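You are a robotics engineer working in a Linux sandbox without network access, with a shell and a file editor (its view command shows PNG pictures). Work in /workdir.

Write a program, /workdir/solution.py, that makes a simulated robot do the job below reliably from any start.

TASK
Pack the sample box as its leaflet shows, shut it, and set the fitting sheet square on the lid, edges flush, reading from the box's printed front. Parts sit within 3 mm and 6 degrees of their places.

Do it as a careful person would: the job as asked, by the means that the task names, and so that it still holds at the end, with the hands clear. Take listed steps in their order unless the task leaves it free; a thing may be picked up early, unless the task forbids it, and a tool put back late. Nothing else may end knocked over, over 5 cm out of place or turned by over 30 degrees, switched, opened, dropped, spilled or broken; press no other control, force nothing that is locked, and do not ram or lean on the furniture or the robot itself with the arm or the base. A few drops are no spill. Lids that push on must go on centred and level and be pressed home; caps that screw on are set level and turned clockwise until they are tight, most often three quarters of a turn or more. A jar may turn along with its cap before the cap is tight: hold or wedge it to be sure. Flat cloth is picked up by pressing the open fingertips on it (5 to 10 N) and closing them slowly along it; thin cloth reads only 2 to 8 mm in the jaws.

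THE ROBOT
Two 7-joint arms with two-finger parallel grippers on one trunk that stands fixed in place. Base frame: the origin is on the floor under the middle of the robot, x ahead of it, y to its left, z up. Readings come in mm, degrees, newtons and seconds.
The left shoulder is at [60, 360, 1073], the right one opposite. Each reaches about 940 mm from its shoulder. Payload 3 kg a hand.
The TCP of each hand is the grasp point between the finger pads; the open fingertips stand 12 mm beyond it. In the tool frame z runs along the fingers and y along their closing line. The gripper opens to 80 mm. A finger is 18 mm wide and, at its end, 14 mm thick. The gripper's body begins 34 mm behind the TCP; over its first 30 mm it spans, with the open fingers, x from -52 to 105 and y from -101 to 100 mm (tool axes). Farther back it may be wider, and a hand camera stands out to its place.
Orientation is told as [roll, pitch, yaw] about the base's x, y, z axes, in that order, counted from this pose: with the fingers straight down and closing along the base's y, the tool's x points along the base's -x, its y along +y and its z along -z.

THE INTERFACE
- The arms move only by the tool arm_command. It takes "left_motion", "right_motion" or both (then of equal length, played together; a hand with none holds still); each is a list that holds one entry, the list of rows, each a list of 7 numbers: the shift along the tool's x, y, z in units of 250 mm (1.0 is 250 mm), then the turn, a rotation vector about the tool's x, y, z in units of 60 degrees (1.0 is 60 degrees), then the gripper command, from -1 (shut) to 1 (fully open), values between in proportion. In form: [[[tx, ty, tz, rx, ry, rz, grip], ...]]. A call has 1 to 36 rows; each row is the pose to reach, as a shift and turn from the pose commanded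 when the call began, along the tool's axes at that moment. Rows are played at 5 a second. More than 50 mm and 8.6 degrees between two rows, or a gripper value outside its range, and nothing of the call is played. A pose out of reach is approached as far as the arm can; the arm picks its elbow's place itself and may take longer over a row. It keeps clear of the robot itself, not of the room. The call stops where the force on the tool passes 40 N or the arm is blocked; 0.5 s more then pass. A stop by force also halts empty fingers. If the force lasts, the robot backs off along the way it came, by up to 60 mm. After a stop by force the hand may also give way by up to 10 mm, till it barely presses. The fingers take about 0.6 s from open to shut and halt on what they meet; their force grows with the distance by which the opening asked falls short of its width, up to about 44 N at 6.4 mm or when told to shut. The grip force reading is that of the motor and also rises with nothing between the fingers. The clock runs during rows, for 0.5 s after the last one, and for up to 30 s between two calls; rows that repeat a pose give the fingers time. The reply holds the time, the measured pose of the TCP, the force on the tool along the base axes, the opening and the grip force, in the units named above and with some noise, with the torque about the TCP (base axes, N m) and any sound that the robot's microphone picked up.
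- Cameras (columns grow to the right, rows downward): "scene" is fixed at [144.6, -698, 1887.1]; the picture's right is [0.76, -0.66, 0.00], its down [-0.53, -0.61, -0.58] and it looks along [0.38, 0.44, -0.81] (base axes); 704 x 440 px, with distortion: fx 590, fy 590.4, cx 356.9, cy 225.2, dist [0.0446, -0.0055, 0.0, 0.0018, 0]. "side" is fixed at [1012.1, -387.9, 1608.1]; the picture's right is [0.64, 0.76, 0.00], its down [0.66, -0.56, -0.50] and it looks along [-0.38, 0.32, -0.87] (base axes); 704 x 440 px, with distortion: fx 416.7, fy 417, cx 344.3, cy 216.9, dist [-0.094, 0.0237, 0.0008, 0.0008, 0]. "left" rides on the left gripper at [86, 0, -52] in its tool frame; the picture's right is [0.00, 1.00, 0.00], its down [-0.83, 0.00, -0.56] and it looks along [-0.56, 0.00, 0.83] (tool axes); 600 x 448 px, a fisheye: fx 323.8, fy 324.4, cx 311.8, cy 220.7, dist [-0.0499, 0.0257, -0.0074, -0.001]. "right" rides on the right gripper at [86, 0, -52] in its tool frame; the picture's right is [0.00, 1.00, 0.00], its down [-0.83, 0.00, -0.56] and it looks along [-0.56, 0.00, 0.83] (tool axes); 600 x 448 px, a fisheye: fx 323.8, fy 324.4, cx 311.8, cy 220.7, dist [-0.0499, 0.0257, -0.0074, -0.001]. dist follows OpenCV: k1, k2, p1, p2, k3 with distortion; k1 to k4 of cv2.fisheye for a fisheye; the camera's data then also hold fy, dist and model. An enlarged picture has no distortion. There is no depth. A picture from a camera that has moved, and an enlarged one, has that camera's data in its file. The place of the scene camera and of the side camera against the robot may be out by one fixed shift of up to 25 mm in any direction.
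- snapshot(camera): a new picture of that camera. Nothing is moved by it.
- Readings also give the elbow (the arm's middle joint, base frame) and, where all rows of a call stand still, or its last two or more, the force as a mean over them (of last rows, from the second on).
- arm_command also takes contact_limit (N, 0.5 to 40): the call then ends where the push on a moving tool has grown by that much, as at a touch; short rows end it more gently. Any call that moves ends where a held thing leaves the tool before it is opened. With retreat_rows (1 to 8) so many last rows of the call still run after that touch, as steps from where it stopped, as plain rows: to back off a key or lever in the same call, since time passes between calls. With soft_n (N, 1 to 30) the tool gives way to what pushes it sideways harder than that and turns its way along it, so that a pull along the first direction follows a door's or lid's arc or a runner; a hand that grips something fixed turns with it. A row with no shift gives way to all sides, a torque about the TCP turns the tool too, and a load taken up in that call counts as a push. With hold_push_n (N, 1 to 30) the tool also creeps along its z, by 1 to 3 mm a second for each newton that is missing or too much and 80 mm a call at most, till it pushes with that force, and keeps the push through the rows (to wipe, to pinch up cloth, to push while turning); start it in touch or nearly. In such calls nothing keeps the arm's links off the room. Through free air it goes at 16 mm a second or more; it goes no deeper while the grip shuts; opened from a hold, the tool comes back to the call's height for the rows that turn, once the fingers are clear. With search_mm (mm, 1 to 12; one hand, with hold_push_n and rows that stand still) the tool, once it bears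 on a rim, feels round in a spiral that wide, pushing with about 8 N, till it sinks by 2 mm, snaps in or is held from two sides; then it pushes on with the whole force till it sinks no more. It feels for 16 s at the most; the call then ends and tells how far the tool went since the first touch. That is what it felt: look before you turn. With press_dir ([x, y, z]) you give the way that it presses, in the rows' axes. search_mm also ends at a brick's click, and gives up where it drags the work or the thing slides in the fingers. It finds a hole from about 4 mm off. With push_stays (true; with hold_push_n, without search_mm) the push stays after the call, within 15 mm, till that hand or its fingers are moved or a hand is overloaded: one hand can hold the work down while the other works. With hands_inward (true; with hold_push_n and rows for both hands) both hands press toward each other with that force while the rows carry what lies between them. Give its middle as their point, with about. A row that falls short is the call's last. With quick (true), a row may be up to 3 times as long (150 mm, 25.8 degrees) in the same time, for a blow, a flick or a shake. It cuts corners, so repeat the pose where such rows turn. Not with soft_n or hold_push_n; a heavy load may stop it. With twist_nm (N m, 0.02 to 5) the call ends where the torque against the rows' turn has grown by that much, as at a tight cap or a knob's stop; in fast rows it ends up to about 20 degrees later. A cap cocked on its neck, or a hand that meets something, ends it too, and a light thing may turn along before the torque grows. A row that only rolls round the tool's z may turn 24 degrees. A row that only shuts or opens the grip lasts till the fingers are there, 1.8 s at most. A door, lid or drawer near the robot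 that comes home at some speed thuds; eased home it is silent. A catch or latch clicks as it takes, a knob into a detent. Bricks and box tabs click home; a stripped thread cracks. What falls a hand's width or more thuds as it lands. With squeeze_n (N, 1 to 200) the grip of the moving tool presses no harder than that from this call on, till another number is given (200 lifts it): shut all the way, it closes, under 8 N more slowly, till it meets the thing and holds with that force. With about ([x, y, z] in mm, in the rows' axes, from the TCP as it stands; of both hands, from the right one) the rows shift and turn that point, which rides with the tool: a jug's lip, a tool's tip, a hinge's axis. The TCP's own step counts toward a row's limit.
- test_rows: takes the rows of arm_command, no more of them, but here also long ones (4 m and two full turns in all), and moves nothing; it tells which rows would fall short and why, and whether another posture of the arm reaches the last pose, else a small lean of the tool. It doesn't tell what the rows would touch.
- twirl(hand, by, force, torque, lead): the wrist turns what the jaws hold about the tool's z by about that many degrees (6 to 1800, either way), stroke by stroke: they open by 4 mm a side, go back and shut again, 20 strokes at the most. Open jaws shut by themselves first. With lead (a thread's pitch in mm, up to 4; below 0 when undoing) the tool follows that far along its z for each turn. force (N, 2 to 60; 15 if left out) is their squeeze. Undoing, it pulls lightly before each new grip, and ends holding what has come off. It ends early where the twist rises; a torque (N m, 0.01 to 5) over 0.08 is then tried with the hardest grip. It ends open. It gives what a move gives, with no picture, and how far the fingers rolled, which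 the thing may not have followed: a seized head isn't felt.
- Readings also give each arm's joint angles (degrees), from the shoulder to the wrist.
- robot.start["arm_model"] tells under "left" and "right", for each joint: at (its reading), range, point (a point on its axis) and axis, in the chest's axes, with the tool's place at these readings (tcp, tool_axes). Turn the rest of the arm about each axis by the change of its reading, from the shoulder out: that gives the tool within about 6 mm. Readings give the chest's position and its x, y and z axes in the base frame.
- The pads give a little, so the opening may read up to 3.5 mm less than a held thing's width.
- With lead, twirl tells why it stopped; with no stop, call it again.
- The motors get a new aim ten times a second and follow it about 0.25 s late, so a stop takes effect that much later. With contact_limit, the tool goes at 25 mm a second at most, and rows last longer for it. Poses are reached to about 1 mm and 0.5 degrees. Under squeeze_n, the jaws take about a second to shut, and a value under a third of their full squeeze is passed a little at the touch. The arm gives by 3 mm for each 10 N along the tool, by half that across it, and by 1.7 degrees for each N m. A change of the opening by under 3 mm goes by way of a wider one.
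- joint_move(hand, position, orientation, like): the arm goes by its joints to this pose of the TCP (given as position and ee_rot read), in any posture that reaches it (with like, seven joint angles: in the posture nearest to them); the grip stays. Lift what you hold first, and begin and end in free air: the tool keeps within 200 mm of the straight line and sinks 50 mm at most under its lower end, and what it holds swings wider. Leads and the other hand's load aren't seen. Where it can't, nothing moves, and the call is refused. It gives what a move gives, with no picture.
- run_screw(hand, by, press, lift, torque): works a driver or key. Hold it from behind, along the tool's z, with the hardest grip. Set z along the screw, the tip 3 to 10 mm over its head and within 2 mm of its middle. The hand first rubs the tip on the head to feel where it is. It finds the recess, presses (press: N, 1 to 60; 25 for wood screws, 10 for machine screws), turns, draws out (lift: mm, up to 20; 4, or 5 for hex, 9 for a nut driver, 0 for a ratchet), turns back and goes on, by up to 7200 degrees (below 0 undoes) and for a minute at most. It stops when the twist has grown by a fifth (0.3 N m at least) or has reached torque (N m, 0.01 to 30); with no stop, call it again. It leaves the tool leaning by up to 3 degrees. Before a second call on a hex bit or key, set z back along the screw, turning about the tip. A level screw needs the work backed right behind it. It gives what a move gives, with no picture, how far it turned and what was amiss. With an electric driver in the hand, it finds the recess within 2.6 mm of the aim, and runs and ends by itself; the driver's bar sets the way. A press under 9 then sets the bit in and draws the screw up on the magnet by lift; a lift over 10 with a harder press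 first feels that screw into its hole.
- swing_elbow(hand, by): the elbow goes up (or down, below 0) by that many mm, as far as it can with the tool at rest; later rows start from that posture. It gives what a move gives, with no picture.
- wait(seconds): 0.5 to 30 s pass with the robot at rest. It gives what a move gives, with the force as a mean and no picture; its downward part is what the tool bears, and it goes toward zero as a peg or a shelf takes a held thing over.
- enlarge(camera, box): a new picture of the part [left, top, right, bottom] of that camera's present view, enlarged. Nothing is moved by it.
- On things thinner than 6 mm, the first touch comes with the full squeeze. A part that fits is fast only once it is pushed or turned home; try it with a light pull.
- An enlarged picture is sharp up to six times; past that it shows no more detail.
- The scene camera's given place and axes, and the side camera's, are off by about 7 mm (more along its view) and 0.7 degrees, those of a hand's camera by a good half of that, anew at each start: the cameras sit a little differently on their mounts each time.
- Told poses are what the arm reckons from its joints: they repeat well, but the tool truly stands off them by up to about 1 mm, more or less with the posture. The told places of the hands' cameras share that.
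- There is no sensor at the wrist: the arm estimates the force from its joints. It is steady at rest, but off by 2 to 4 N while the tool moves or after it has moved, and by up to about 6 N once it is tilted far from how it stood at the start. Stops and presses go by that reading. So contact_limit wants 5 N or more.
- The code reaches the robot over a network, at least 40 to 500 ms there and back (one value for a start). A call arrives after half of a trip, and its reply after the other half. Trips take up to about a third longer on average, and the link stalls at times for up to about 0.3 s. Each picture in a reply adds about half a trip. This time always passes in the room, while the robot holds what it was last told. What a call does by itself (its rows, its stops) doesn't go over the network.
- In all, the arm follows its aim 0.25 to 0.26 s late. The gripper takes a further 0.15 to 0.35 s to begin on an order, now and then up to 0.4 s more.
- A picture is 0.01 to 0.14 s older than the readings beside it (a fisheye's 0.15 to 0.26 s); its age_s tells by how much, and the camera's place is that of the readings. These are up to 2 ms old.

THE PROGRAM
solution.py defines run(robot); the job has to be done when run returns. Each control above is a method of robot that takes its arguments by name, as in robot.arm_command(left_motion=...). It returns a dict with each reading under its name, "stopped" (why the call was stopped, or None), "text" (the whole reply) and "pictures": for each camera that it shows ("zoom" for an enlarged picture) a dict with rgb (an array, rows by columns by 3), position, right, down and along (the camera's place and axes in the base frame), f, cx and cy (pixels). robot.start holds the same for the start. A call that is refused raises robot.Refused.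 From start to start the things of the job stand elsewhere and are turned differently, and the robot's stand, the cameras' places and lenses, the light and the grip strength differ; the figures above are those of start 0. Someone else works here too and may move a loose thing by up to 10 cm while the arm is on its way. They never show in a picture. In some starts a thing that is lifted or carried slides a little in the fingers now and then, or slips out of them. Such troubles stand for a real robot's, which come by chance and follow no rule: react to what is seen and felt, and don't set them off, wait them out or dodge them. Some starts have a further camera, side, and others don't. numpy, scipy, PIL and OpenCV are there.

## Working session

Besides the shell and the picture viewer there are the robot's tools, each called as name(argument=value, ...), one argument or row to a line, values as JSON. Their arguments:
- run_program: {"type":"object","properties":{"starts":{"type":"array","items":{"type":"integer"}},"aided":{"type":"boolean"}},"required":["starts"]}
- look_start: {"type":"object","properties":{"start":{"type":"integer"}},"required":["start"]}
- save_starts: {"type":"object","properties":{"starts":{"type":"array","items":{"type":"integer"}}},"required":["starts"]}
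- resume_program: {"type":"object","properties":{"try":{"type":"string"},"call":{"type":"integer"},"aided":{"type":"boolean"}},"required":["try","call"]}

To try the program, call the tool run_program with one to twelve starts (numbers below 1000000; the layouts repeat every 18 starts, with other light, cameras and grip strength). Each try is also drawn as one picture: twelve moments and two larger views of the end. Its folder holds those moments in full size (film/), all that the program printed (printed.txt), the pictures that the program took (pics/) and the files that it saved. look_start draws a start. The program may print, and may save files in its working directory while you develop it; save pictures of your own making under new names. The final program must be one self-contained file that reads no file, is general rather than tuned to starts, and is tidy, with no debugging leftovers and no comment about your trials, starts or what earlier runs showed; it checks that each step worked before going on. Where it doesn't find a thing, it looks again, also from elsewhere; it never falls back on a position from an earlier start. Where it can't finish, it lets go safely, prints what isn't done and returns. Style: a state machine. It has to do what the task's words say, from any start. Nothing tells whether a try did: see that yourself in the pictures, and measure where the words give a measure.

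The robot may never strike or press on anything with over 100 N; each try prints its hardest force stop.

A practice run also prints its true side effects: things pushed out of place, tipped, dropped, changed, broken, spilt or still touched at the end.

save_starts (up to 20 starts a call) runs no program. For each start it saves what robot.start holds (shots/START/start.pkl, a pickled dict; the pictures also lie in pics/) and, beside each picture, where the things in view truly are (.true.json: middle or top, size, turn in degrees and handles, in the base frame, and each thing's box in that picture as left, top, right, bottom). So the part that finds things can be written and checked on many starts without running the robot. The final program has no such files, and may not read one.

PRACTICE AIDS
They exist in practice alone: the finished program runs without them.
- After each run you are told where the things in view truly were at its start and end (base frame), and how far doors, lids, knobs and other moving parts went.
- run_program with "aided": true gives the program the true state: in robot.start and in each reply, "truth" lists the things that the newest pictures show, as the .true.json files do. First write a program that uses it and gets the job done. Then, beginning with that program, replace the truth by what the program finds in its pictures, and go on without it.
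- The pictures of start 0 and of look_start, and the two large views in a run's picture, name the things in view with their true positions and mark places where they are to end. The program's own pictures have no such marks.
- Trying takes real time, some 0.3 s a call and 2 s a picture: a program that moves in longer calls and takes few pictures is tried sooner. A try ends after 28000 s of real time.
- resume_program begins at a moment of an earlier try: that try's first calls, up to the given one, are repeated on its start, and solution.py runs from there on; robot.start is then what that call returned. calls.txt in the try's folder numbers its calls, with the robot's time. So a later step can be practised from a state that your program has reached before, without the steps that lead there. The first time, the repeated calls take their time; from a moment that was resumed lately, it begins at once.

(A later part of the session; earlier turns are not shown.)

run_program(
  starts=[1,3,4,5,7,9,10,11,12,13,14,15],
  aided=true,
)

```text
start 1: the program ran to its end; ended at 236 s after 150 calls; force stops 0; side effects: none; picture: runs/025_start1/film.png
truly, at the start (base frame, mm): white sample box middle [684.0, 89.0, 759.0], turned -100.0 degrees; sample rail middle [829.0, -166.0, 740.0], turned 175.0 degrees; large show block middle [767.0, -83.0, 743.0], turned 97.0 degrees; medium show block middle [537.0, -218.0, 741.0], turned -39.0 degrees; small show block middle [673.0, -137.0, 740.0], turned 61.0 degrees; yellow grease pot middle [536.0, -56.0, 744.0], turned 30.0 degrees; white cap pot middle [843.0, -217.0, 743.0], turned 149.0 degrees; orange seal pack middle [620.0, -106.0, 742.0], turned -91.0 degrees; fitting sheet middle [708.0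, 332.0, 765.0], turned 11.0 degrees; blue camera head middle [622.0, -288.0, 779.0], turned -90.0 degrees; sheet rest middle [708.0, 332.0, 747.0], turned -73.0 degrees; green magnet head middle [684.0, -288.0, 781.0], turned -90.0 degrees; red probe head middle [746.0, -288.0, 775.0], turned -90.0 degrees; tool block middle [715.0, -288.0, 763.0], turned -90.0 degrees; dock post middle [695.0, -378.0, 775.0], turned -94.0 degrees; sample box lid middle [828.0, 64.0, 827.0], turned to 150.0 degrees (shut 0.0, open 150.0)
truly, at the end (base frame, mm): white sample box middle [688.0, 89.0, 759.0], turned -100.0 degrees; sample rail middle [734.0, 80.0, 764.0], turned -99.0 degrees; large show block middle [697.0, 146.0, 767.0], turned 81.0 degrees; medium show block middle [686.0, 76.0, 765.0], turned 81.0 degrees; small show block middle [676.0, 18.0, 764.0], turned 80.0 degrees; yellow grease pot middle [536.0, -56.0, 744.0], turned 30.0 degrees; white cap pot middle [843.0, -217.0, 743.0], turned 149.0 degrees; orange seal pack middle [620.0, -106.0, 742.0], turned -91.0 degrees; fitting sheet middle [708.0, 332.0, 765.0], turned 11.0 degrees; blue camera head middle [622.0, -287.0, 779.0], turned -91.0 degrees; green magnet head middle [684.0, -289.0, 781.0], turned -91.0 degrees; dock post middle [695.0, -378.0, 775.0], turned -94.0 degrees; dock beam middle [610.0, -598.0, 747.0], turned -90.0 degrees
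truly, parts that move: sample box lid turns from 0 (shut) to 150 (open) degrees: 150 at the start, 150 to 150 on the way, 150 at the end
Stopped: could not find the white pot where a hand can take it | Not done: pack the white pot, pack the orange pack, pack the yellow pot, shut the lid, set the sheet on the li

start 3: the program ran to its end; ended at 816 s after 435 calls; force stops 0; side effects: none; picture: runs/025_start3/film.png
truly, at the start (base frame, mm): white sample box middle [579.0, -33.0, 759.0], turned -92.0 degrees; sample rail middle [772.0, -231.0, 740.0], turned -19.0 degrees; large show block middle [655.0, -207.0, 743.0], turned -68.0 degrees; medium show block middle [628.0, -340.0, 741.0], turned 100.0 degrees; small show block middle [767.0, 10.0, 740.0], turned 89.0 degrees; yellow grease pot middle [482.0, -233.0, 744.0], turned -100.0 degrees; white cap pot middle [507.0, -377.0, 743.0], turned 55.0 degrees; orange seal pack middle [557.0, -210.0, 742.0], turned -161.0 degrees; fitting sheet middle [750.0, 175.0, 765.0], turned -3.0 degrees; blue camera head middle [572.0, -438.0, 779.0], turned -90.0 degrees; green magnet head middle [634.0, -438.0, 781.0], turned -90.0 degrees; red probe head middle [696.0, -438.0, 775.0], turned -90.0 degrees; tool block middle [665.0, -438.0, 763.0], turned -90.0 degrees; sample box lid middle [725.0, -38.0, 827.0], turned to 150.0 degrees (shut 0.0, open 150.0); sheet rest middle [750.0, 175.0, 747.0], turned -87.0 degrees; yellow nozzle head middle [758.0, -438.0, 776.0], turned -90.0 degrees
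truly, at the end (base frame, mm): white sample box middle [580.0, -36.0, 759.0], turned -93.0 degrees; sample rail middle [624.0, -37.0, 764.0], turned 87.0 degrees; large show block middle [582.0, 21.0, 767.0], turned -93.0 degrees; medium show block middle [579.0, -49.0, 765.0], turned -93.0 degrees; yellow grease pot middle [536.0, 28.0, 768.0], turned 18.0 degrees; white cap pot middle [529.0, -96.0, 767.0], turned -126.0 degrees; orange seal pack middle [531.0, -34.0, 766.0], turned -93.0 degrees; fitting sheet middle [581.0, -36.0, 791.0], turned -93.0 degrees; blue camera head middle [572.0, -438.0, 779.0], turned -90.0 degrees; green magnet head middle [634.0, -438.0, 781.0], turned -90.0 degrees; red probe head middle [696.0, -438.0, 775.0], turned -90.0 degrees; dock post middle [648.0, -527.0, 775.0], turned -93.0 degrees; tool block middle [665.0, -438.0, 763.0], turned -90.0 degrees
truly, parts that move: sample box lid turns from 0 (shut) to 150 (open) degrees: 150 at the start, -0 to 150 on the way, -0 at the end
Done.

start 4: the program ran to its end; ended at 349 s after 162 calls; force stops 0; side effects: none; picture: runs/025_start4/film.png
truly, at the start (base frame, mm): white sample box middle [585.0, -50.0, 759.0], turned -93.0 degrees; sample rail middle [812.0, -141.0, 740.0], turned -111.0 degrees; large show block middle [708.0, -214.0, 743.0], turned -62.0 degrees; medium show block middle [492.0, -217.0, 741.0], turned 134.0 degrees; small show block middle [809.0, -305.0, 740.0], turned -28.0 degrees; yellow grease pot middle [652.0, -363.0, 744.0], turned 39.0 degrees; white cap pot middle [657.0, -304.0, 743.0], turned -178.0 degrees; orange seal pack middle [563.0, -263.0, 742.0], turned -98.0 degrees; fitting sheet middle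 [660.0, 163.0, 765.0], turned 5.0 degrees; sheet rest middle [660.0, 163.0, 747.0], turned -79.0 degrees; sample box lid middle [731.0, -56.0, 827.0], turned to 150.0 degrees (shut 0.0, open 150.0); blue camera head middle [572.0, -438.0, 779.0], turned -90.0 degrees; green magnet head middle [634.0, -438.0, 781.0], turned -90.0 degrees; red probe head middle [696.0, -438.0, 775.0], turned -90.0 degrees; tool block middle [665.0, -438.0, 763.0], turned -90.0 degrees; yellow nozzle head middle [758.0, -438.0, 776.0], turned -90.0 degrees
truly, at the end (base frame, mm): white sample box middle [584.0, -52.0, 759.0], turned -94.0 degrees; sample rail middle [629.0, -56.0, 764.0], turned -94.0 degrees; large show block middle [708.0, -214.0, 743.0], turned -62.0 degrees; medium show block middle [523.0, -176.0, 747.0], turned -176.0 degrees; small show block middle [579.0, -124.0, 764.0], turned -94.0 degrees; yellow grease pot middle [652.0, -363.0, 744.0], turned 39.0 degrees; white cap pot middle [657.0, -304.0, 743.0], turned -178.0 degrees; orange seal pack middle [563.0, -263.0, 742.0], turned -98.0 degrees; fitting sheet middle [660.0, 163.0, 765.0], turned 5.0 degrees; blue camera head middle [572.0, -438.0, 779.0], turned -90.0 degrees; green magnet head middle [634.0, -438.0, 781.0], turned -90.0 degrees; red probe head middle [696.0, -438.0, 775.0], turned -90.0 degrees; dock post middle [645.0, -528.0, 775.0], turned -94.0 degrees; tool block middle [665.0, -438.0, 763.0], turned -90.0 degrees
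truly, parts that move: sample box lid turns from 0 (shut) to 150 (open) degrees: 150 at the start, 75.1 to 150 on the way, 150 at the end
The medium block slipped out of the fingers. | The medium block slipped out of the fingers. | Stopped: could not find the medium block where a hand can take it | Not done: pack the medium block, pack the large block, pack the white pot, pack the orange pack, pack the yell

start 5: the program ran to its end; ended at 565 s after 311 calls; force stops 0; side effects: none; picture: runs/025_start5/film.png
truly, at the start (base frame, mm): white sample box middle [594.0, -115.0, 759.0], turned -87.0 degrees; sample rail middle [746.0, -264.0, 740.0], turned -101.0 degrees; large show block middle [523.0, -403.0, 743.0], turned 91.0 degrees; medium show block middle [656.0, -305.0, 741.0], turned -19.0 degrees; small show block middle [835.0, -162.0, 740.0], turned -90.0 degrees; yellow grease pot middle [839.0, -401.0, 744.0], turned 160.0 degrees; white cap pot middle [513.0, -329.0, 743.0], turned 43.0 degrees; orange seal pack middle [586.0, -296.0, 742.0], turned -74.0 degrees; fitting sheet middle [617.0, 108.0, 765.0], turned -5.0 degrees; blue camera head middle [572.0, -488.0, 779.0], turned -90.0 degrees; sheet rest middle [617.0, 108.0, 747.0], turned -89.0 degrees; sample box lid middle [740.0, -108.0, 827.0], turned to 150.0 degrees (shut 0.0, open 150.0); green magnet head middle [634.0, -488.0, 781.0], turned -90.0 degrees; tool block middle [665.0, -488.0, 763.0], turned -90.0 degrees; red probe head middle [696.0, -488.0, 775.0], turned -90.0 degrees; dock post middle [645.0, -578.0, 775.0], turned -94.0 degrees
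truly, at the end (base frame, mm): white sample box middle [600.0, -116.0, 759.0], turned -88.0 degrees; sample rail middle [647.0, -115.0, 764.0], turned -89.0 degrees; large show block middle [598.0, -58.0, 767.0], turned -88.0 degrees; medium show block middle [601.0, -129.0, 765.0], turned -88.0 degrees; small show block middle [603.0, -188.0, 764.0], turned 92.0 degrees; yellow grease pot middle [839.0, -401.0, 744.0], turned 160.0 degrees; white cap pot middle [554.0, -179.0, 767.0], turned 178.0 degrees; orange seal pack middle [551.0, -118.0, 766.0], turned -88.0 degrees; fitting sheet middle [617.0, 108.0, 765.0], turned -5.0 degrees; blue camera head middle [572.0, -488.0, 779.0], turned -90.0 degrees; green magnet head middle [634.0, -488.0, 781.0], turned -90.0 degrees; red probe head middle [696.0, -488.0, 775.0], turned -90.0 degrees; tool block middle [665.0, -488.0, 763.0], turned -90.0 degrees; green block pack middle [585.0, 586.0, 748.0], turned -4.0 degrees; dock post middle [645.0, -578.0, 775.0], turned -94.0 degrees
truly, parts that move: sample box lid turns from 0 (shut) to 150 (open) degrees: 150 at the start, 72.2 to 150 on the way, 150 at the end
Stopped: could not get the orange pack into its pocket | Not done: pack the orange pack, pack the yellow pot, shut the lid, set the sheet on the lid

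start 7: the program ran to its end; ended at 403 s after 256 calls; force stops 0; side effects: none; picture: runs/025_start7/film.png
truly, at the start (base frame, mm): white sample box middle [576.0, -79.0, 759.0], turned -88.0 degrees; sample rail middle [842.0, -341.0, 740.0], turned -137.0 degrees; large show block middle [758.0, -136.0, 743.0], turned 132.0 degrees; medium show block middle [497.0, -338.0, 741.0], turned 147.0 degrees; small show block middle [730.0, -273.0, 740.0], turned -91.0 degrees; yellow grease pot middle [647.0, -291.0, 744.0], turned 23.0 degrees; white cap pot middle [570.0, -375.0, 743.0], turned 40.0 degrees; orange seal pack middle [524.0, -247.0, 742.0], turned 21.0 degrees; fitting sheet middle [726.0, 159.0, 765.0], turned -6.0 degrees; sheet rest middle [726.0, 159.0, 747.0], turned -90.0 degrees; sample box lid middle [722.0, -73.0, 827.0], turned to 150.0 degrees (shut 0.0, open 150.0); blue camera head middle [572.0, -438.0, 779.0], turned -90.0 degrees; green magnet head middle [634.0, -438.0, 781.0], turned -90.0 degrees; red probe head middle [696.0, -438.0, 775.0], turned -90.0 degrees; tool block middle [665.0, -438.0, 763.0], turned -90.0 degrees; dock post middle [645.0, -528.0, 775.0], turned -94.0 degrees
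truly, at the end (base frame, mm): white sample box middle [577.0, -79.0, 759.0], turned -88.0 degrees; sample rail middle [622.0, -77.0, 764.0], turned -88.0 degrees; large show block middle [576.0, -22.0, 767.0], turned 92.0 degrees; medium show block middle [577.0, -92.0, 765.0], turned -88.0 degrees; small show block middle [579.0, -151.0, 764.0], turned -88.0 degrees; yellow grease pot middle [647.0, -291.0, 744.0], turned 23.0 degrees; white cap pot middle [570.0, -375.0, 743.0], turned 40.0 degrees; orange seal pack middle [524.0, -247.0, 742.0], turned 21.0 degrees; fitting sheet middle [726.0, 159.0, 765.0], turned -6.0 degrees; blue camera head middle [574.0, -438.0, 779.0], turned -91.0 degrees; green magnet head middle [634.0, -438.0, 781.0], turned -90.0 degrees; red probe head middle [696.0, -438.0, 775.0], turned -90.0 degrees; dock post middle [645.0, -528.0, 775.0], turned -94.0 degrees; tool block middle [665.0, -438.0, 763.0], turned -90.0 degrees
truly, parts that move: sample box lid turns from 0 (shut) to 150 (open) degrees: 150 at the start, 72.2 to 150 on the way, 150 at the end
Stopped: could not pick up the white pot | Not done: pack the white pot, pack the orange pack, pack the yellow pot, shut the lid, set the sheet on the li

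start 9: the program ran to its end; ended at 465 s after 290 calls; force stops 0; side effects: none; picture: runs/025_start9/film.png
truly, at the start (base frame, mm): white sample box middle [566.0, 49.0, 759.0], turned -98.0 degrees; sample rail middle [793.0, -226.0, 740.0], turned 123.0 degrees; large show block middle [582.0, -233.0, 743.0], turned -129.0 degrees; medium show block middle [498.0, -234.0, 741.0], turned -157.0 degrees; small show block middle [770.0, -46.0, 740.0], turned -33.0 degrees; yellow grease pot middle [685.0, -278.0, 744.0], turned 114.0 degrees; white cap pot middle [487.0, -102.0, 743.0], turned 99.0 degrees; orange seal pack middle [643.0, -114.0, 742.0], turned -64.0 degrees; fitting sheet middle [680.0, 290.0, 765.0], turned 17.0 degrees; green magnet head middle [634.0, -338.0, 781.0], turned -90.0 degrees; red probe head middle [696.0, -338.0, 775.0], turned -90.0 degrees; blue camera head middle [572.0, -338.0, 779.0], turned -90.0 degrees; sheet rest middle [680.0, 290.0, 747.0], turned -67.0 degrees; sample box lid middle [710.0, 29.0, 827.0], turned to 150.0 degrees (shut 0.0, open 150.0); yellow nozzle head middle [758.0, -338.0, 776.0], turned -90.0 degrees; tool block middle [665.0, -338.0, 763.0], turned -90.0 degrees
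truly, at the end (base frame, mm): white sample box middle [568.0, 48.0, 759.0], turned -99.0 degrees; sample rail middle [615.0, 40.0, 764.0], turned 81.0 degrees; large show block middle [577.0, 104.0, 767.0], turned -99.0 degrees; medium show block middle [567.0, 35.0, 765.0], turned 81.0 degrees; small show block middle [557.0, -24.0, 764.0], turned -99.0 degrees; yellow grease pot middle [685.0, -278.0, 744.0], turned 114.0 degrees; white cap pot middle [513.0, -6.0, 767.0], turned -171.0 degrees; orange seal pack middle [520.0, 55.0, 766.0], turned 81.0 degrees; fitting sheet middle [680.0, 290.0, 765.0], turned 17.0 degrees; blue camera head middle [572.0, -338.0, 779.0], turned -90.0 degrees; green magnet head middle [634.0, -338.0, 781.0], turned -90.0 degrees; dock post middle [645.0, -428.0, 775.0], turned -94.0 degrees; red probe head middle [696.0, -338.0, 775.0], turned -90.0 degrees; tool block middle [665.0, -338.0, 763.0], turned -90.0 degrees
truly, parts that move: sample box lid turns from 0 (shut) to 150 (open) degrees: 150 at the start, 72.1 to 150 on the way, 150 at the end
Stopped: could not get the orange pack into its pocket | Not done: pack the orange pack, pack the yellow pot, shut the lid, set the sheet on the lid

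start 10: the program ran to its end; ended at 491 s after 428 calls; force stops 0; side effects: none; picture: runs/025_start10/film.png
truly, at the start (base frame, mm): white sample box middle [596.0, -53.0, 759.0], turned -79.0 degrees; sample rail middle [791.0, -312.0, 740.0], turned -91.0 degrees; large show block middle [691.0, -271.0, 743.0], turned -142.0 degrees; medium show block middle [866.0, -290.0, 741.0], turned -96.0 degrees; small show block middle [597.0, -349.0, 740.0], turned 125.0 degrees; yellow grease pot middle [477.0, -316.0, 744.0], turned -56.0 degrees; white cap pot middle [744.0, -357.0, 743.0], turned -140.0 degrees; orange seal pack middle [585.0, -265.0, 742.0], turned -101.0 degrees; fitting sheet middle [615.0, 190.0, 765.0], turned -17.0 degrees; blue camera head middle [572.0, -438.0, 779.0], turned -90.0 degrees; sample box lid middle [739.0, -25.0, 827.0], turned to 150.0 degrees (shut 0.0, open 150.0); sheet rest middle [615.0, 190.0, 747.0], turned -101.0 degrees; green magnet head middle [634.0, -438.0, 781.0], turned -90.0 degrees; red probe head middle [696.0, -438.0, 775.0], turned -90.0 degrees; tool block middle [665.0, -438.0, 763.0], turned -90.0 degrees; dock post middle [645.0, -528.0, 775.0], turned -94.0 degrees
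truly, at the end (base frame, mm): white sample box middle [600.0, -52.0, 759.0], turned -79.0 degrees; sample rail middle [645.0, -43.0, 764.0], turned -80.0 degrees; large show block middle [589.0, 5.0, 767.0], turned -79.0 degrees; medium show block middle [601.0, -65.0, 765.0], turned -79.0 degrees; small show block middle [613.0, -122.0, 764.0], turned -79.0 degrees; yellow grease pot middle [477.0, -316.0, 744.0], turned -56.0 degrees; white cap pot middle [565.0, -122.0, 767.0], turned 10.0 degrees; orange seal pack middle [552.0, -61.0, 771.0], turned 101.0 degrees; fitting sheet middle [615.0, 190.0, 765.0], turned -17.0 degrees; blue camera head middle [572.0, -438.0, 779.0], turned -90.0 degrees; green magnet head middle [634.0, -438.0, 781.0], turned -90.0 degrees; red probe head middle [696.0, -438.0, 775.0], turned -90.0 degrees; dock post middle [645.0, -528.0, 775.0], turned -94.0 degrees; tool block middle [665.0, -438.0, 763.0], turned -90.0 degrees
truly, parts that move: sample box lid turns from 0 (shut) to 150 (open) degrees: 150 at the start, 150 to 150 on the way, 150 at the end
Stopped: could not get the orange pack into its pocket | Not done: pack the orange pack, pack the yellow pot, shut the lid, set the sheet on the lid

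start 11: the program ran to its end; ended at 257 s after 128 calls; force stops 0; side effects: none; picture: runs/025_start11/film.png
truly, at the start (base frame, mm): white sample box middle [680.0, -100.0, 759.0], turned -90.0 degrees; sample rail middle [887.0, -326.0, 740.0], turned 106.0 degrees; large show block middle [844.0, -188.0, 743.0], turned 173.0 degrees; medium show block middle [589.0, -347.0, 741.0], turned 142.0 degrees; small show block middle [637.0, -421.0, 740.0], turned -40.0 degrees; yellow grease pot middle [747.0, -336.0, 744.0], turned -125.0 degrees; white cap pot middle [602.0, -282.0, 743.0], turned -22.0 degrees; orange seal pack middle [697.0, -260.0, 742.0], turned -13.0 degrees; fitting sheet middle [750.0, 128.0, 765.0], turned -17.0 degrees; blue camera head middle [672.0, -488.0, 779.0], turned -90.0 degrees; sheet rest middle [750.0, 128.0, 747.0], turned -101.0 degrees; sample box lid middle [825.0, -100.0, 827.0], turned to 150.0 degrees (shut 0.0, open 150.0); green magnet head middle [734.0, -488.0, 781.0], turned -90.0 degrees
truly, at the end (base frame, mm): white sample box middle [681.0, -103.0, 759.0], turned -89.0 degrees; sample rail middle [726.0, -101.0, 764.0], turned 91.0 degrees; large show block middle [844.0, -188.0, 743.0], turned 173.0 degrees; medium show block middle [681.0, -115.0, 765.0], turned -90.0 degrees; small show block middle [682.0, -175.0, 764.0], turned 91.0 degrees; yellow grease pot middle [747.0, -336.0, 744.0], turned -125.0 degrees; white cap pot middle [652.0, -234.0, 743.0], turned -32.0 degrees; orange seal pack middle [697.0, -260.0, 742.0], turned -13.0 degrees; fitting sheet middle [750.0, 128.0, 765.0], turned -17.0 degrees; blue camera head middle [672.0, -488.0, 779.0], turned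 -90.0 degrees; green magnet head middle [734.0, -488.0, 781.0], turned -90.0 degrees
truly, parts that move: sample box lid turns from 0 (shut) to 150 (open) degrees: 150 at the start, 150 to 150 on the way, 150 at the end
Stopped: could not find the large block where a hand can take it | Not done: pack the large block, pack the white pot, pack the orange pack, pack the yellow pot, shut the lid, s

start 12: the program ran to its end; ended at 541 s after 308 calls; force stops 0; side effects: none; picture: runs/025_start12/film.png
truly, at the start (base frame, mm): white sample box middle [631.0, 101.0, 759.0], turned -91.0 degrees; sample rail middle [791.0, -196.0, 740.0], turned 8.0 degrees; large show block middle [474.0, -37.0, 743.0], turned -151.0 degrees; medium show block middle [656.0, -186.0, 741.0], turned 20.0 degrees; small show block middle [471.0, -143.0, 740.0], turned 117.0 degrees; yellow grease pot middle [643.0, -86.0, 744.0], turned -89.0 degrees; white cap pot middle [512.0, 44.0, 743.0], turned 7.0 degrees; orange seal pack middle [569.0, -101.0, 742.0], turned 142.0 degrees; fitting sheet middle [707.0, 348.0, 765.0], turned 8.0 degrees; green magnet head middle [634.0, -288.0, 781.0], turned -90.0 degrees; blue camera head middle [572.0, -288.0, 779.0], turned -90.0 degrees; red probe head middle [696.0, -288.0, 775.0], turned -90.0 degrees; tool block middle [665.0, -288.0, 763.0], turned -90.0 degrees; yellow nozzle head middle [758.0, -288.0, 776.0], turned -90.0 degrees; sheet rest middle [707.0, 348.0, 747.0], turned -76.0 degrees; dock post middle [645.0, -378.0, 775.0], turned -94.0 degrees
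truly, at the end (base frame, mm): white sample box middle [633.0, 100.0, 759.0], turned -92.0 degrees; sample rail middle [680.0, 98.0, 764.0], turned 88.0 degrees; large show block middle [635.0, 157.0, 767.0], turned -92.0 degrees; medium show block middle [634.0, 87.0, 765.0], turned -92.0 degrees; small show block middle [632.0, 27.0, 764.0], turned 88.0 degrees; yellow grease pot middle [588.0, 163.0, 768.0], turned 15.0 degrees; white cap pot middle [584.0, 39.0, 767.0], turned 7.0 degrees; orange seal pack middle [585.0, 101.0, 766.0], turned -92.0 degrees; fitting sheet middle [634.0, 100.0, 791.0], turned -92.0 degrees; blue camera head middle [572.0, -288.0, 779.0], turned -90.0 degrees; green magnet head middle [634.0, -288.0, 781.0], turned -90.0 degrees; dock post middle [645.0, -378.0, 775.0], turned -94.0 degrees; red probe head middle [696.0, -288.0, 775.0], turned -90.0 degrees; dock beam middle [560.0, -598.0, 747.0], turned -90.0 degrees; tool block middle [665.0, -288.0, 763.0], turned -90.0 degrees; beam rest middle [560.0, -598.0, 736.0], turned -90.0 degrees
truly, parts that move: sample box lid turns from 0 (shut) to 150 (open) degrees: 150 at the start, -0 to 150 on the way, -0 at the end
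Done.

start 13: the program ran to its end; ended at 130 s after 48 calls; force stops 0; side effects: none; picture: runs/025_start13/film.png
truly, at the start (base frame, mm): white sample box middle [607.0, 49.0, 759.0], turned -90.0 degrees; sample rail middle [881.0, -265.0, 740.0], turned 42.0 degrees; large show block middle [484.0, -164.0, 743.0], turned 172.0 degrees; medium show block middle [588.0, -228.0, 741.0], turned 165.0 degrees; small show block middle [608.0, -138.0, 740.0], turned -72.0 degrees; yellow grease pot middle [755.0, -25.0, 744.0], turned -23.0 degrees; white cap pot middle [775.0, -192.0, 743.0], turned -119.0 degrees; orange seal pack middle [488.0, -4.0, 742.0], turned -60.0 degrees; fitting sheet middle [705.0, 288.0, 765.0], turned 10.0 degrees; blue camera head middle [572.0, -338.0, 779.0], turned -90.0 degrees; green magnet head middle [634.0, -338.0, 781.0], turned -90.0 degrees; red probe head middle [696.0, -338.0, 775.0], turned -90.0 degrees; sample box lid middle [753.0, 49.0, 827.0], turned to 150.0 degrees (shut 0.0, open 150.0); tool block middle [665.0, -338.0, 763.0], turned -90.0 degrees; sheet rest middle [705.0, 288.0, 747.0], turned -74.0 degrees; yellow nozzle head middle [758.0, -338.0, 776.0], turned -90.0 degrees
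truly, at the end (base frame, mm): white sample box middle [607.0, 49.0, 759.0], turned -90.0 degrees; sample rail middle [881.0, -265.0, 740.0], turned 42.0 degrees; large show block middle [484.0, -164.0, 743.0], turned 172.0 degrees; medium show block middle [588.0, -228.0, 741.0], turned 165.0 degrees; small show block middle [608.0, -138.0, 740.0], turned -72.0 degrees; yellow grease pot middle [755.0, -25.0, 744.0], turned -23.0 degrees; white cap pot middle [775.0, -192.0, 743.0], turned -119.0 degrees; orange seal pack middle [488.0, -4.0, 742.0], turned -60.0 degrees; fitting sheet middle [705.0, 288.0, 765.0], turned 10.0 degrees; blue camera head middle [572.0, -338.0, 779.0], turned -90.0 degrees; green magnet head middle [634.0, -338.0, 781.0], turned -90.0 degrees; dock post middle [645.0, -428.0, 775.0], turned -94.0 degrees; red probe head middle [696.0, -338.0, 775.0], turned -90.0 degrees; tool block middle [665.0, -338.0, 763.0], turned -90.0 degrees
truly, parts that move: sample box lid turns from 0 (shut) to 150 (open) degrees: 150 at the start, 150 to 150 on the way, 150 at the end
Stopped: could not find the rail where a hand can take it | Not done: pack the rail, pack the small block, pack the medium block, pack the large block, pack the white pot

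start 14: the program ran to its end; ended at 587 s after 364 calls; force stops 0; side effects: none; picture: runs/025_start14/film.png
truly, at the start (base frame, mm): white sample box middle [584.0, -34.0, 759.0], turned -88.0 degrees; sample rail middle [782.0, -248.0, 740.0], turned -90.0 degrees; large show block middle [812.0, -92.0, 743.0], turned -71.0 degrees; medium show block middle [564.0, -302.0, 741.0], turned 44.0 degrees; small show block middle [731.0, -247.0, 740.0], turned -43.0 degrees; yellow grease pot middle [723.0, -158.0, 744.0], turned -150.0 degrees; white cap pot middle [522.0, -233.0, 743.0], turned 65.0 degrees; orange seal pack middle [649.0, -242.0, 742.0], turned 27.0 degrees; fitting sheet middle [610.0, 192.0, 765.0], turned -14.0 degrees; blue camera head middle [572.0, -438.0, 779.0], turned -90.0 degrees; green magnet head middle [634.0, -438.0, 781.0], turned -90.0 degrees; red probe head middle [696.0, -438.0, 775.0], turned -90.0 degrees; tool block middle [665.0, -438.0, 763.0], turned -90.0 degrees; yellow nozzle head middle [758.0, -438.0, 776.0], turned -90.0 degrees; dock post middle [645.0, -528.0, 775.0], turned -94.0 degrees; sheet rest middle [610.0, 192.0, 747.0], turned -98.0 degrees
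truly, at the end (base frame, mm): white sample box middle [526.0, 13.0, 759.0], turned -89.0 degrees; sample rail middle [575.0, 13.0, 764.0], turned -90.0 degrees; large show block middle [527.0, 70.0, 767.0], turned -89.0 degrees; medium show block middle [527.0, 0.0, 765.0], turned 91.0 degrees; small show block middle [528.0, -58.0, 764.0], turned -89.0 degrees; yellow grease pot middle [478.0, 75.0, 768.0], turned -61.0 degrees; white cap pot middle [480.0, -50.0, 767.0], turned -171.0 degrees; orange seal pack middle [477.0, 12.0, 766.0], turned 91.0 degrees; fitting sheet middle [527.0, 13.0, 791.0], turned -90.0 degrees; blue camera head middle [572.0, -438.0, 779.0], turned -90.0 degrees; green magnet head middle [634.0, -438.0, 781.0], turned -90.0 degrees; red probe head middle [696.0, -438.0, 775.0], turned -90.0 degrees; dock post middle [645.0, -528.0, 775.0], turned -94.0 degrees; tool block middle [665.0, -438.0, 763.0], turned -90.0 degrees; sheet rest middle [593.0, 200.0, 747.0], turned -101.0 degrees
truly, parts that move: sample box lid turns from 0 (shut) to 150 (open) degrees: 150 at the start, -0 to 150 on the way, -0 at the end
Done.

start 15: the program ran to its end; ended at 518 s after 339 calls; force stops 0; side effects: none; picture: runs/025_start15/film.png
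truly, at the start (base frame, mm): white sample box middle [619.0, 59.0, 759.0], turned -85.0 degrees; sample rail middle [856.0, -119.0, 740.0], turned 132.0 degrees; large show block middle [749.0, -126.0, 743.0], turned -24.0 degrees; medium show block middle [723.0, -239.0, 741.0], turned 56.0 degrees; small show block middle [603.0, -197.0, 740.0], turned 15.0 degrees; yellow grease pot middle [815.0, 55.0, 744.0], turned -7.0 degrees; white cap pot middle [798.0, -233.0, 743.0], turned -112.0 degrees; orange seal pack middle [648.0, -113.0, 742.0], turned 77.0 degrees; fitting sheet middle [715.0, 272.0, 765.0], turned -2.0 degrees; blue camera head middle [622.0, -338.0, 779.0], turned -90.0 degrees; green magnet head middle [684.0, -338.0, 781.0], turned -90.0 degrees; red probe head middle [746.0, -338.0, 775.0], turned -90.0 degrees; tool block middle [715.0, -338.0, 763.0], turned -90.0 degrees; sample box lid middle [764.0, 72.0, 827.0], turned to 150.0 degrees (shut 0.0, open 150.0); dock post middle [695.0, -428.0, 775.0], turned -94.0 degrees; yellow nozzle head middle [808.0, -338.0, 776.0], turned -90.0 degrees
truly, at the end (base frame, mm): white sample box middle [622.0, 60.0, 759.0], turned -85.0 degrees; sample rail middle [668.0, 64.0, 764.0], turned 97.0 degrees; large show block middle [617.0, 117.0, 767.0], turned -85.0 degrees; medium show block middle [623.0, 47.0, 765.0], turned 95.0 degrees; small show block middle [627.0, -11.0, 764.0], turned 95.0 degrees; yellow grease pot middle [815.0, 55.0, 744.0], turned -7.0 degrees; white cap pot middle [580.0, -6.0, 767.0], turned 144.0 degrees; orange seal pack middle [574.0, 55.0, 771.0], turned 94.0 degrees; fitting sheet middle [715.0, 272.0, 765.0], turned -2.0 degrees; blue camera head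 middle [622.0, -338.0, 779.0], turned -90.0 degrees; green magnet head middle [684.0, -338.0, 781.0], turned -90.0 degrees; dock post middle [695.0, -428.0, 775.0], turned -94.0 degrees
truly, parts that move: sample box lid turns from 0 (shut) to 150 (open) degrees: 150 at the start, 150 to 150 on the way, 150 at the end
Stopped: could not get the orange pack into its pocket | Not done: pack the orange pack, pack the yellow pot, shut the lid, set the sheet on the lid
```

```bash
cd /workdir; for s in 5 10; do echo == $s; grep -n -A45 -m1 'pick orange' runs/025_start$s/log.txt | cut -c1-170; done
```

```text
== 5
103:#234 t=462 pick orange pack r
104-#237 t=467 close_on  106 [ 0.  0. -0.] jaws 44.0 out [0. 0. 1.]
105-   v245 held w 26.8 d [-0.32  0.37 -0.03] [-0.03 -0.58  0.09] in box [-179.23  -27.81   11.07] [ 0.04 -0.71 13.88]
106-#245 t=478 pack orange pack r
107-   v247 held w 26.8 d [-0.06  0.03  0.06] [ 0.   -0.2  -0.03] in box [-0.35 -0.1  47.36] [-0.02 -0.47  0.23]
108-  #249 STOP stopped in row 9 (right hand): the force on the tool changed by as much as was asked; the commanded pose now lies on the row's line, as far along as the t
109-  #249 short right [1.8  0.36] joints [-106.8, -38.7, 135.7, 123.7, 45.9, 36.1, -95.9] F [-0.3, -0.1, 1.3] w 26.8
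110-   v250 held w 26.8 d [ 0.   -0.   -0.11] [-0.02 -0.36 -0.02] in box [-0.27  0.13 17.4 ] [-0.21 -0.18 -0.25]
111-#250 t=487 withdraw 
112-   v252 held w 26.8 d [0.04 0.01 0.03] [ 0.    0.06 -0.02] in box [-0.02  0.4  63.54] [-0.26 -0.13 -0.24]
113-#252 t=490 pack orange pack r
114-   v254 held w 26.8 d [-0.06 -0.02  0.03] [-0.    0.04 -0.03] in box [-0.11 -0.74 48.  ] [-0.27 -0.06 -0.23]
115-  #256 STOP stopped in row 10 (right hand): the force on the tool changed by as much as was asked; the commanded pose now lies on the row's line, as far along as the 
116-  #256 short right [1.84 0.2 ] joints [-106.2, -39.1, 135.1, 123.6, 46.4, 36.6, -96.2] F [-1.4, -1.1, 1.6] w 26.8
117-   v257 held w 26.8 d [ 0.01  0.02 -0.08] [-0.02 -0.14 -0.02] in box [-0.15  0.34 17.4 ] [-0.09 -0.14 -0.17]
118-#257 t=496 withdraw 
119-   v259 held w 26.8 d [ 0.05 -0.01  0.03] [-0.01  0.1  -0.01] in box [-0.64  0.38 63.76] [-0.12 -0.04 -0.17]
120-#259 t=499 pack orange pack r
121-   v261 held w 26.8 d [-0.05  0.01  0.06] [ 0.    0.14 -0.03] in box [ 0.58 -0.11 47.79] [ 0.35  0.02 -0.06]
122-  #263 STOP stopped in row 10 (right hand): the force on the tool changed by as much as was asked; the commanded pose now lies on the row's line, as far along as the 
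123-  #263 short right [2.19 0.27] joints [-105.9, -39.3, 134.8, 123.4, 47.3, 36.7, -96.9] F [-0.3, -1.0, 1.9] w 26.8
124-   v264 held w 26.8 d [ 0.02  0.   -0.1 ] [-0.04 -0.21  0.  ] in box [ 1.   -0.38 17.44] [-0.18 -0.44 -0.03]
125-#264 t=505 withdraw 
126-   v266 held w 26.8 d [ 0.08 -0.01  0.01] [-0.01  0.16 -0.02] in box [ 0.71 -0.67 63.77] [-0.21 -0.27 -0.  ]
127-#266 t=508 pack orange pack r
128-   v268 held w 26.8 d [-0.01  0.   -0.07] [-0.   -0.22 -0.02] in box [ 0.07  0.34 48.12] [-0.03 -0.04  0.03]
129-   v271 held w 26.8 d [-0.01  0.01 -0.01] [-0.03  0.02  0.  ] in box [-0.21 -0.   17.11] [ 0.19 -0.09  0.  ]
130-  #273 STOP stopped in row 2 (right hand): the force on the tool changed by as much as was asked; the commanded pose now lies on the row's line, as far along as the t
131-  #273 short right [11.63  0.13] joints [-105.0, -39.9, 133.9, 123.4, 47.6, 37.0, -96.8] F [-0.4, -2.1, 1.5] w 26.8
132-   v274 held w 26.8 d [ 0.05 -0.   -0.02] [-0.02  0.01 -0.01] in box [-0.57 -0.28 17.4 ] [-0.21  0.02 -0.04]
133-  #277 STOP stopped in row 3 (right hand): the force on the tool changed by as much as was asked; the commanded pose now lies on the row's line, as far along as the t
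134-  #277 short right [12.17  0.12] joints [-105.1, -40.1, 133.8, 123.1, 47.6, 37.4, -96.8] F [-0.6, -0.6, 0.7] w 26.8
135-   v278 held w 26.8 d [-0.05  0.    0.  ] [-0.03 -0.01 -0.01] in box [ 0.48 -0.83 17.52] [-0.   -0.01 -0.01]
136-  #281 STOP stopped in row 3 (right hand): the force on the tool changed by as much as was asked; the commanded pose now lies on the row's line, as far along as the t
137-  #281 short right [12.12  0.13] joints [-105.0, -40.1, 133.7, 123.2, 47.7, 37.5, -96.8] F [-0.5, -1.9, 2.1] w 26.8
138-   v282 held w 26.8 d [-0.02 -0.    0.01] [-0.02 -0.   -0.01] in box [ 0.29 -0.58 17.45] [ 0.03 -0.    0.03]
139-  #285 STOP stopped in row 3 (right hand): the force on the tool changed by as much as was asked; the commanded pose now lies on the row's line, as far along as the t
140-  #285 short right [11.72  0.24] joints [-104.9, -40.0, 133.6, 123.5, 47.8, 37.4, -97.1] F [0.1, -1.1, 1.3] w 26.8
141-   v286 held w 26.8 d [-0. -0. -0.] [-0.02  0.02 -0.01] in box [-2.12  0.12 17.48] [0.05 0.03 0.06]
142-  #289 STOP stopped in row 3 (right hand): the force on the tool changed by as much as was asked; the commanded pose now lies on the row's line, as far along as the t
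143-  #289 short right [11.92  0.28] joints [-104.7, -40.3, 133.5, 123.1, 47.7, 37.7, -96.5] F [-0.7, -1.5, 0.1] w 26.8
144-   v290 held w 26.8 d [ 0.01  0.   -0.01] [-0.02  0.   -0.01] in box [ 1.04 -0.53 17.63] [ 0.1   0.16 -0.14]
145-  #293 STOP stopped in row 3 (right hand): the force on the tool changed by as much as was asked; the commanded pose now lies on the row's line, as far along as the t
146-  #293 short right [12.07  0.22] joints [-104.7, -40.1, 133.4, 123.6, 48.3, 37.0, -97.2] F [-0.2, -1.0, 1.4] w 26.8
147-   v294 held w 26.8 d [-0.01  0.01  0.  ] [ 0.   -0.02 -0.02] in box [-2.38 -0.67 17.66] [-0.3  -0.07 -0.15]
148-#295 t=541 withdraw 
== 10
74:#150 t=224 pick orange pack r
75-   v153 no box
76-#153 t=227 close_on  79 [ 0. -0. -0.] jaws 44.0 out [0. 0. 1.]
77-   v162 no box
78-   find orange pack [ -43. -265.   12.] v162
79-#162 t=239 pick orange pack r
80-   v165 no box
81-#165 t=244 close_on  81 [-0. 24.  0.] jaws 44.0 out [0. 0. 1.]
82-   v173 no box
83-   v173 held w 27.1 d [ 0.34  0.14 -0.43] [-0.05 -0.36  0.13] 
84-#173 t=254 set_aside orange pack r
85-   parking [ -45. -270.   12.] [ 0.    0.   99.96] (np.float64(111.14971781148151), array([ 0.01, 24.36,  0.  ]))
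86-   v176 no box
87-   v176 held w 27.1 d [ 0.13  0.02 -0.27] [0.03 0.14 0.02] 
88-  #177 STOP stopped in row 9 (right hand): the force on the tool changed by as much as was asked; the commanded pose now lies on the row's line, as far along as the to
89-  #177 short right [1.49 0.44] joints [-25.7, 40.2, 32.0, 120.9, -77.0, 43.3, -45.2] F [-0.2, -0.8, 1.0] w 27.1
90-   v181 no box
91-#181 t=264 pick orange pack r
92-  #182 test: right hand would fall short: row 5, 6 (row 5: joint 7 at its end (1 is at the shoulder); short by 0.0 mm and 31.0 degrees; another posture of the arm reac
93-  #183 test: right hand would fall short: row 5, 6 (row 5: joint 7 at its end (1 is at the shoulder); short by 0.0 mm and 35.0 degrees; another posture of the arm reac
94-  #184 test: right hand would fall short: row 5, 6 (row 5: joint 7 at its end (1 is at the shoulder); short by 0.0 mm and 27.0 degrees; another posture of the arm reac
95-  #185 test: right hand would fall short: row 5, 6 (row 5: joint 7 at its end (1 is at the shoulder); short by 0.0 mm and 31.0 degrees; another posture of the arm reac
96-  #186 test: right hand would fall short: row 5, 6 (row 5: joint 7 at its end (1 is at the shoulder); short by 0.0 mm and 35.0 degrees; another posture of the arm reac
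97-  #187 test: right hand would fall short: row 5, 6 (row 5: joint 7 at its end (1 is at the shoulder); short by 0.0 mm and 27.0 degrees; another posture of the arm reac
98-  #188 test: right hand would fall short: row 5, 6 (row 5: joint 7 at its end (1 is at the shoulder); short by 0.0 mm and 31.0 degrees; another posture of the arm reac
99-  #189 test: right hand would fall short: row 5, 6 (row 5: joint 7 at its end (1 is at the shoulder); short by 0.0 mm and 31.0 degrees; another posture of the arm reac
100-  #190 test: right hand would fall short: row 5, 6 (row 5: joint 7 at its end (1 is at the shoulder); short by 0.0 mm and 35.0 degrees; another posture of the arm rea
101-  #191 test: right hand would fall short: row 5, 6 (row 5: joint 7 at its end (1 is at the shoulder); short by 2.0 mm and 27.0 degrees; another posture of the arm rea
102-  #192 test: right hand would fall short: row 5, 6 (row 5: joint 7 at its end (1 is at the shoulder); short by 0.0 mm and 35.0 degrees; another posture of the arm rea
103-  #193 test: right hand would fall short: row 5, 6 (row 5: joint 7 at its end (1 is at the shoulder); short by 0.0 mm and 26.0 degrees; another posture of the arm rea
104-  #194 test: right hand would fall short: row 5, 6 (row 5: joint 7 at its end (1 is at the shoulder); short by 1.0 mm and 39.0 degrees; another posture of the arm rea
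105-  #195 test: right hand would fall short: row 5, 6 (row 5: joint 7 at its end (1 is at the shoulder); short by 0.0 mm and 22.0 degrees; another posture of the arm rea
106-  #196 test: right hand would fall short: row 5, 6 (row 5: joint 7 at its end (1 is at the shoulder); short by 1.0 mm and 38.0 degrees; another posture of the arm rea
107-   v199 no box
108-#199 t=269 close_on  111 [-0. 24. -0.] jaws 44.0 out [0. 0. 1.]
109-   v207 no box
110-   v207 held w 26.8 d [ 0.31  0.1  -0.25] [-0.1  -0.28  0.14] 
111-#207 t=279 set_aside orange pack r
112-   parking [ -45. -270.   12.] [  0.     0.   100.14] (np.float64(111.34612173831478), array([-0.03, 24.28,  0.  ]))
113-   v210 no box
114-   v210 held w 26.8 d [ 0.06  0.   -0.11] [-0.05  0.06  0.07] 
115-  #211 STOP stopped in row 9 (right hand): the force on the tool changed by as much as was asked; the commanded pose now lies on the row's line, as far along as the t
116-  #211 short right [1.44 0.19] joints [-24.8, 39.8, 31.2, 121.0, -76.8, 42.7, -44.9] F [0.5, -0.4, 1.3] w 26.8
117-   v215 no box
118-#215 t=288 pick orange pack r
119-  #216 test: right hand would fall short: row 5, 6 (row 5: joint 7 at its end (1 is at the shoulder); short by 0.0 mm and 31.0 degrees; another posture of the arm rea
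```

```bash
cd /workdir; for s in 1 7 11 13; do echo == $s; grep -v 'held w\|pocket\|no box' runs/025_start$s/log.txt | cut -c1-150 | awk 'NR>8' | uniq -f1 | tail -28; done
```

```text
== 1
#76 t=128 close_on  -40 [ 0. -0.  0.] jaws 50.0 out [0. 0. 1.]
#84 t=138 pack medium block r
Packed the medium block.
#96 t=155 pick large block r
#99 t=159 close_on  97 [  0. -24.  -0.] jaws 60.0 out [0. 0. 1.]
#107 t=168 set_aside large block r
   parking [ 105. -180.   13.] [  0.     0.   105.92] (np.float64(96.34172833487618), array([ -0.2 , -24.75,  -0.  ]))
  #111 STOP stopped in row 9 (right hand): the force on the tool changed by as much as was asked; the commanded pose now lies on the row's line, as fa
  #111 short right [1.57 0.23] joints [-20.0, 75.9, 52.1, 74.8, -36.1, 47.5, -70.5] F [1.1, -1.5, -3.5] w 43.6
#115 t=179 pick large block r
#118 t=181 close_on  96 [ 0. -8. -0.] jaws 60.0 out [0. 0. 1.]
#126 t=191 pack large block r
Packed the large block.
#138 t=207 search white pot r
   find white pot [ 203. -274.   13.] v141
   find orange pack [ -33. -204.   12.] v141
#141 t=215 search white pot r
   find white pot [ 203. -275.   13.] v143
#143 t=219 search white pot r
   find white pot [ 202. -275.   13.] v145
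#145 t=223 search white pot r
   find white pot [ 202. -275.   13.] v147
#147 t=227 search white pot r
   find white pot [ 203. -276.   13.] v149
#149 t=230 search white pot r
Stopped: could not find the white pot where a hand can take it
Not done: pack the white pot, pack the orange pack, pack the yellow pot, shut the lid, set the sheet on the lid
calls 150 time 235.6 cpu 50
== 7
  #214 short right [10.93  0.27] joints [-19.7, 28.9, 15.2, 133.0, -21.7, 20.3, 101.7] F [0.3, 0.4, 1.1] w 41.8
   find white pot False v216
#216 t=353 search white pot r
   find white pot [ -18. -295.   13.] v219
#219 t=359 pick white pot r
#222 t=364 close_on  -88 [ 0.  0. -0.] jaws 42.0 out [0. 0. 1.]
  #224 STOP stopped in row 5 (right hand): the force on the tool changed by as much as was asked; the commanded pose now lies on the row's line, as fa
  #224 short right [10.72  0.25] joints [-10.2, 27.9, 7.1, 133.4, -10.6, 18.9, 94.4] F [0.7, -0.7, -0.8] w 41.8
#226 t=369 pick white pot r
#229 t=371 close_on  -88 [-0. -0. -0.] jaws 42.0 out [0. 0. 1.]
  #231 STOP stopped in row 5 (right hand): the force on the tool changed by as much as was asked; the commanded pose now lies on the row's line, as fa
  #231 short right [10.86  0.45] joints [-9.2, 27.9, 6.2, 133.3, -10.2, 19.1, 94.3] F [-0.4, -1.9, -0.3] w 41.8
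#233 t=376 pick white pot r
#236 t=378 close_on  -88 [-0. -0. -0.] jaws 42.0 out [0. 0. 1.]
  #238 STOP stopped in row 6 (right hand): the force on the tool changed by as much as was asked; the commanded pose now lies on the row's line, as fa
  #238 short right [10.94  0.52] joints [-8.5, 28.0, 5.6, 133.3, -9.2, 18.9, 93.7] F [-0.6, 0.7, -0.7] w 41.8
#240 t=383 pick white pot r
#243 t=385 close_on  -88 [ 0. -0.  0.] jaws 42.0 out [0. 0. 1.]
  #245 STOP stopped in row 6 (right hand): the force on the tool changed by as much as was asked; the commanded pose now lies on the row's line, as fa
  #245 short right [11.04  0.38] joints [-7.9, 27.9, 5.2, 133.3, -8.3, 19.2, 92.8] F [0.4, -0.1, -0.4] w 41.8
#247 t=390 pick white pot r
#250 t=392 close_on  -88 [0. 0. 0.] jaws 42.0 out [0. 0. 1.]
  #252 STOP stopped in row 5 (right hand): the force on the tool changed by as much as was asked; the commanded pose now lies on the row's line, as fa
  #252 short right [10.69  0.64] joints [-6.6, 27.8, 4.1, 133.5, -7.8, 18.8, 92.7] F [0.1, -0.3, 0.3] w 41.8
#254 t=397 pick white pot r
Stopped: could not pick up the white pot
Not done: pack the white pot, pack the orange pack, pack the yellow pot, shut the lid, set the sheet on the lid
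calls 256 time 402.6 cpu 66
== 11
#71 t=139 pack small block r
Packed the small block.
#83 t=159 pick medium block r
   find white pot [ -30. -136.   13.] v086
#86 t=162 close_on  52 [-0. -0. -0.] jaws 66.0 out [0. 0. 1.]
#94 t=174 pack medium block r
   find orange pack False v096
Packed the medium block.
#106 t=194 search large block r
   find large block False v109
   find large block [161. -87.  13.] v111
   find orange pack [  14. -157.   12.] v111
#111 t=208 search large block r
   find large block False v113
   find large block [161. -87.  13.] v115
#115 t=219 search large block r
   find large block False v117
   find large block [161. -88.  13.] v119
#119 t=229 search large block r
   find large block False v121
   find large block [161. -88.  13.] v123
#123 t=240 search large block r
   find large block False v125
   find large block [161. -87.  13.] v127
#127 t=250 search large block r
Stopped: could not find the large block where a hand can take it
Not done: pack the large block, pack the white pot, pack the orange pack, pack the yellow pot, shut the lid, set the sheet on the lid
calls 128 time 256.9 cpu 46
== 13
   find yellow pot [147. -76.  14.] v026
#26 t=42 search rail r
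   find rail False v029
   find rail [ 273. -313.   10.] v031
#31 t=71 search rail r
   find rail False v033
   find rail [ 274. -314.   10.] v035
#35 t=84 search rail r
   find rail False v037
   find rail [ 273. -313.   10.] v039
#39 t=96 search rail r
   find rail False v041
   find rail [ 274. -312.   10.] v043
#43 t=108 search rail r
   find rail False v045
   find rail [ 273. -313.   10.] v047
#47 t=121 search rail r
Stopped: could not find the rail where a hand can take it
Not done: pack the rail, pack the small block, pack the medium block, pack the large block, pack the white pot, pack the orange pack, pack the yellow 
calls 48 time 129.6 cpu 52
```

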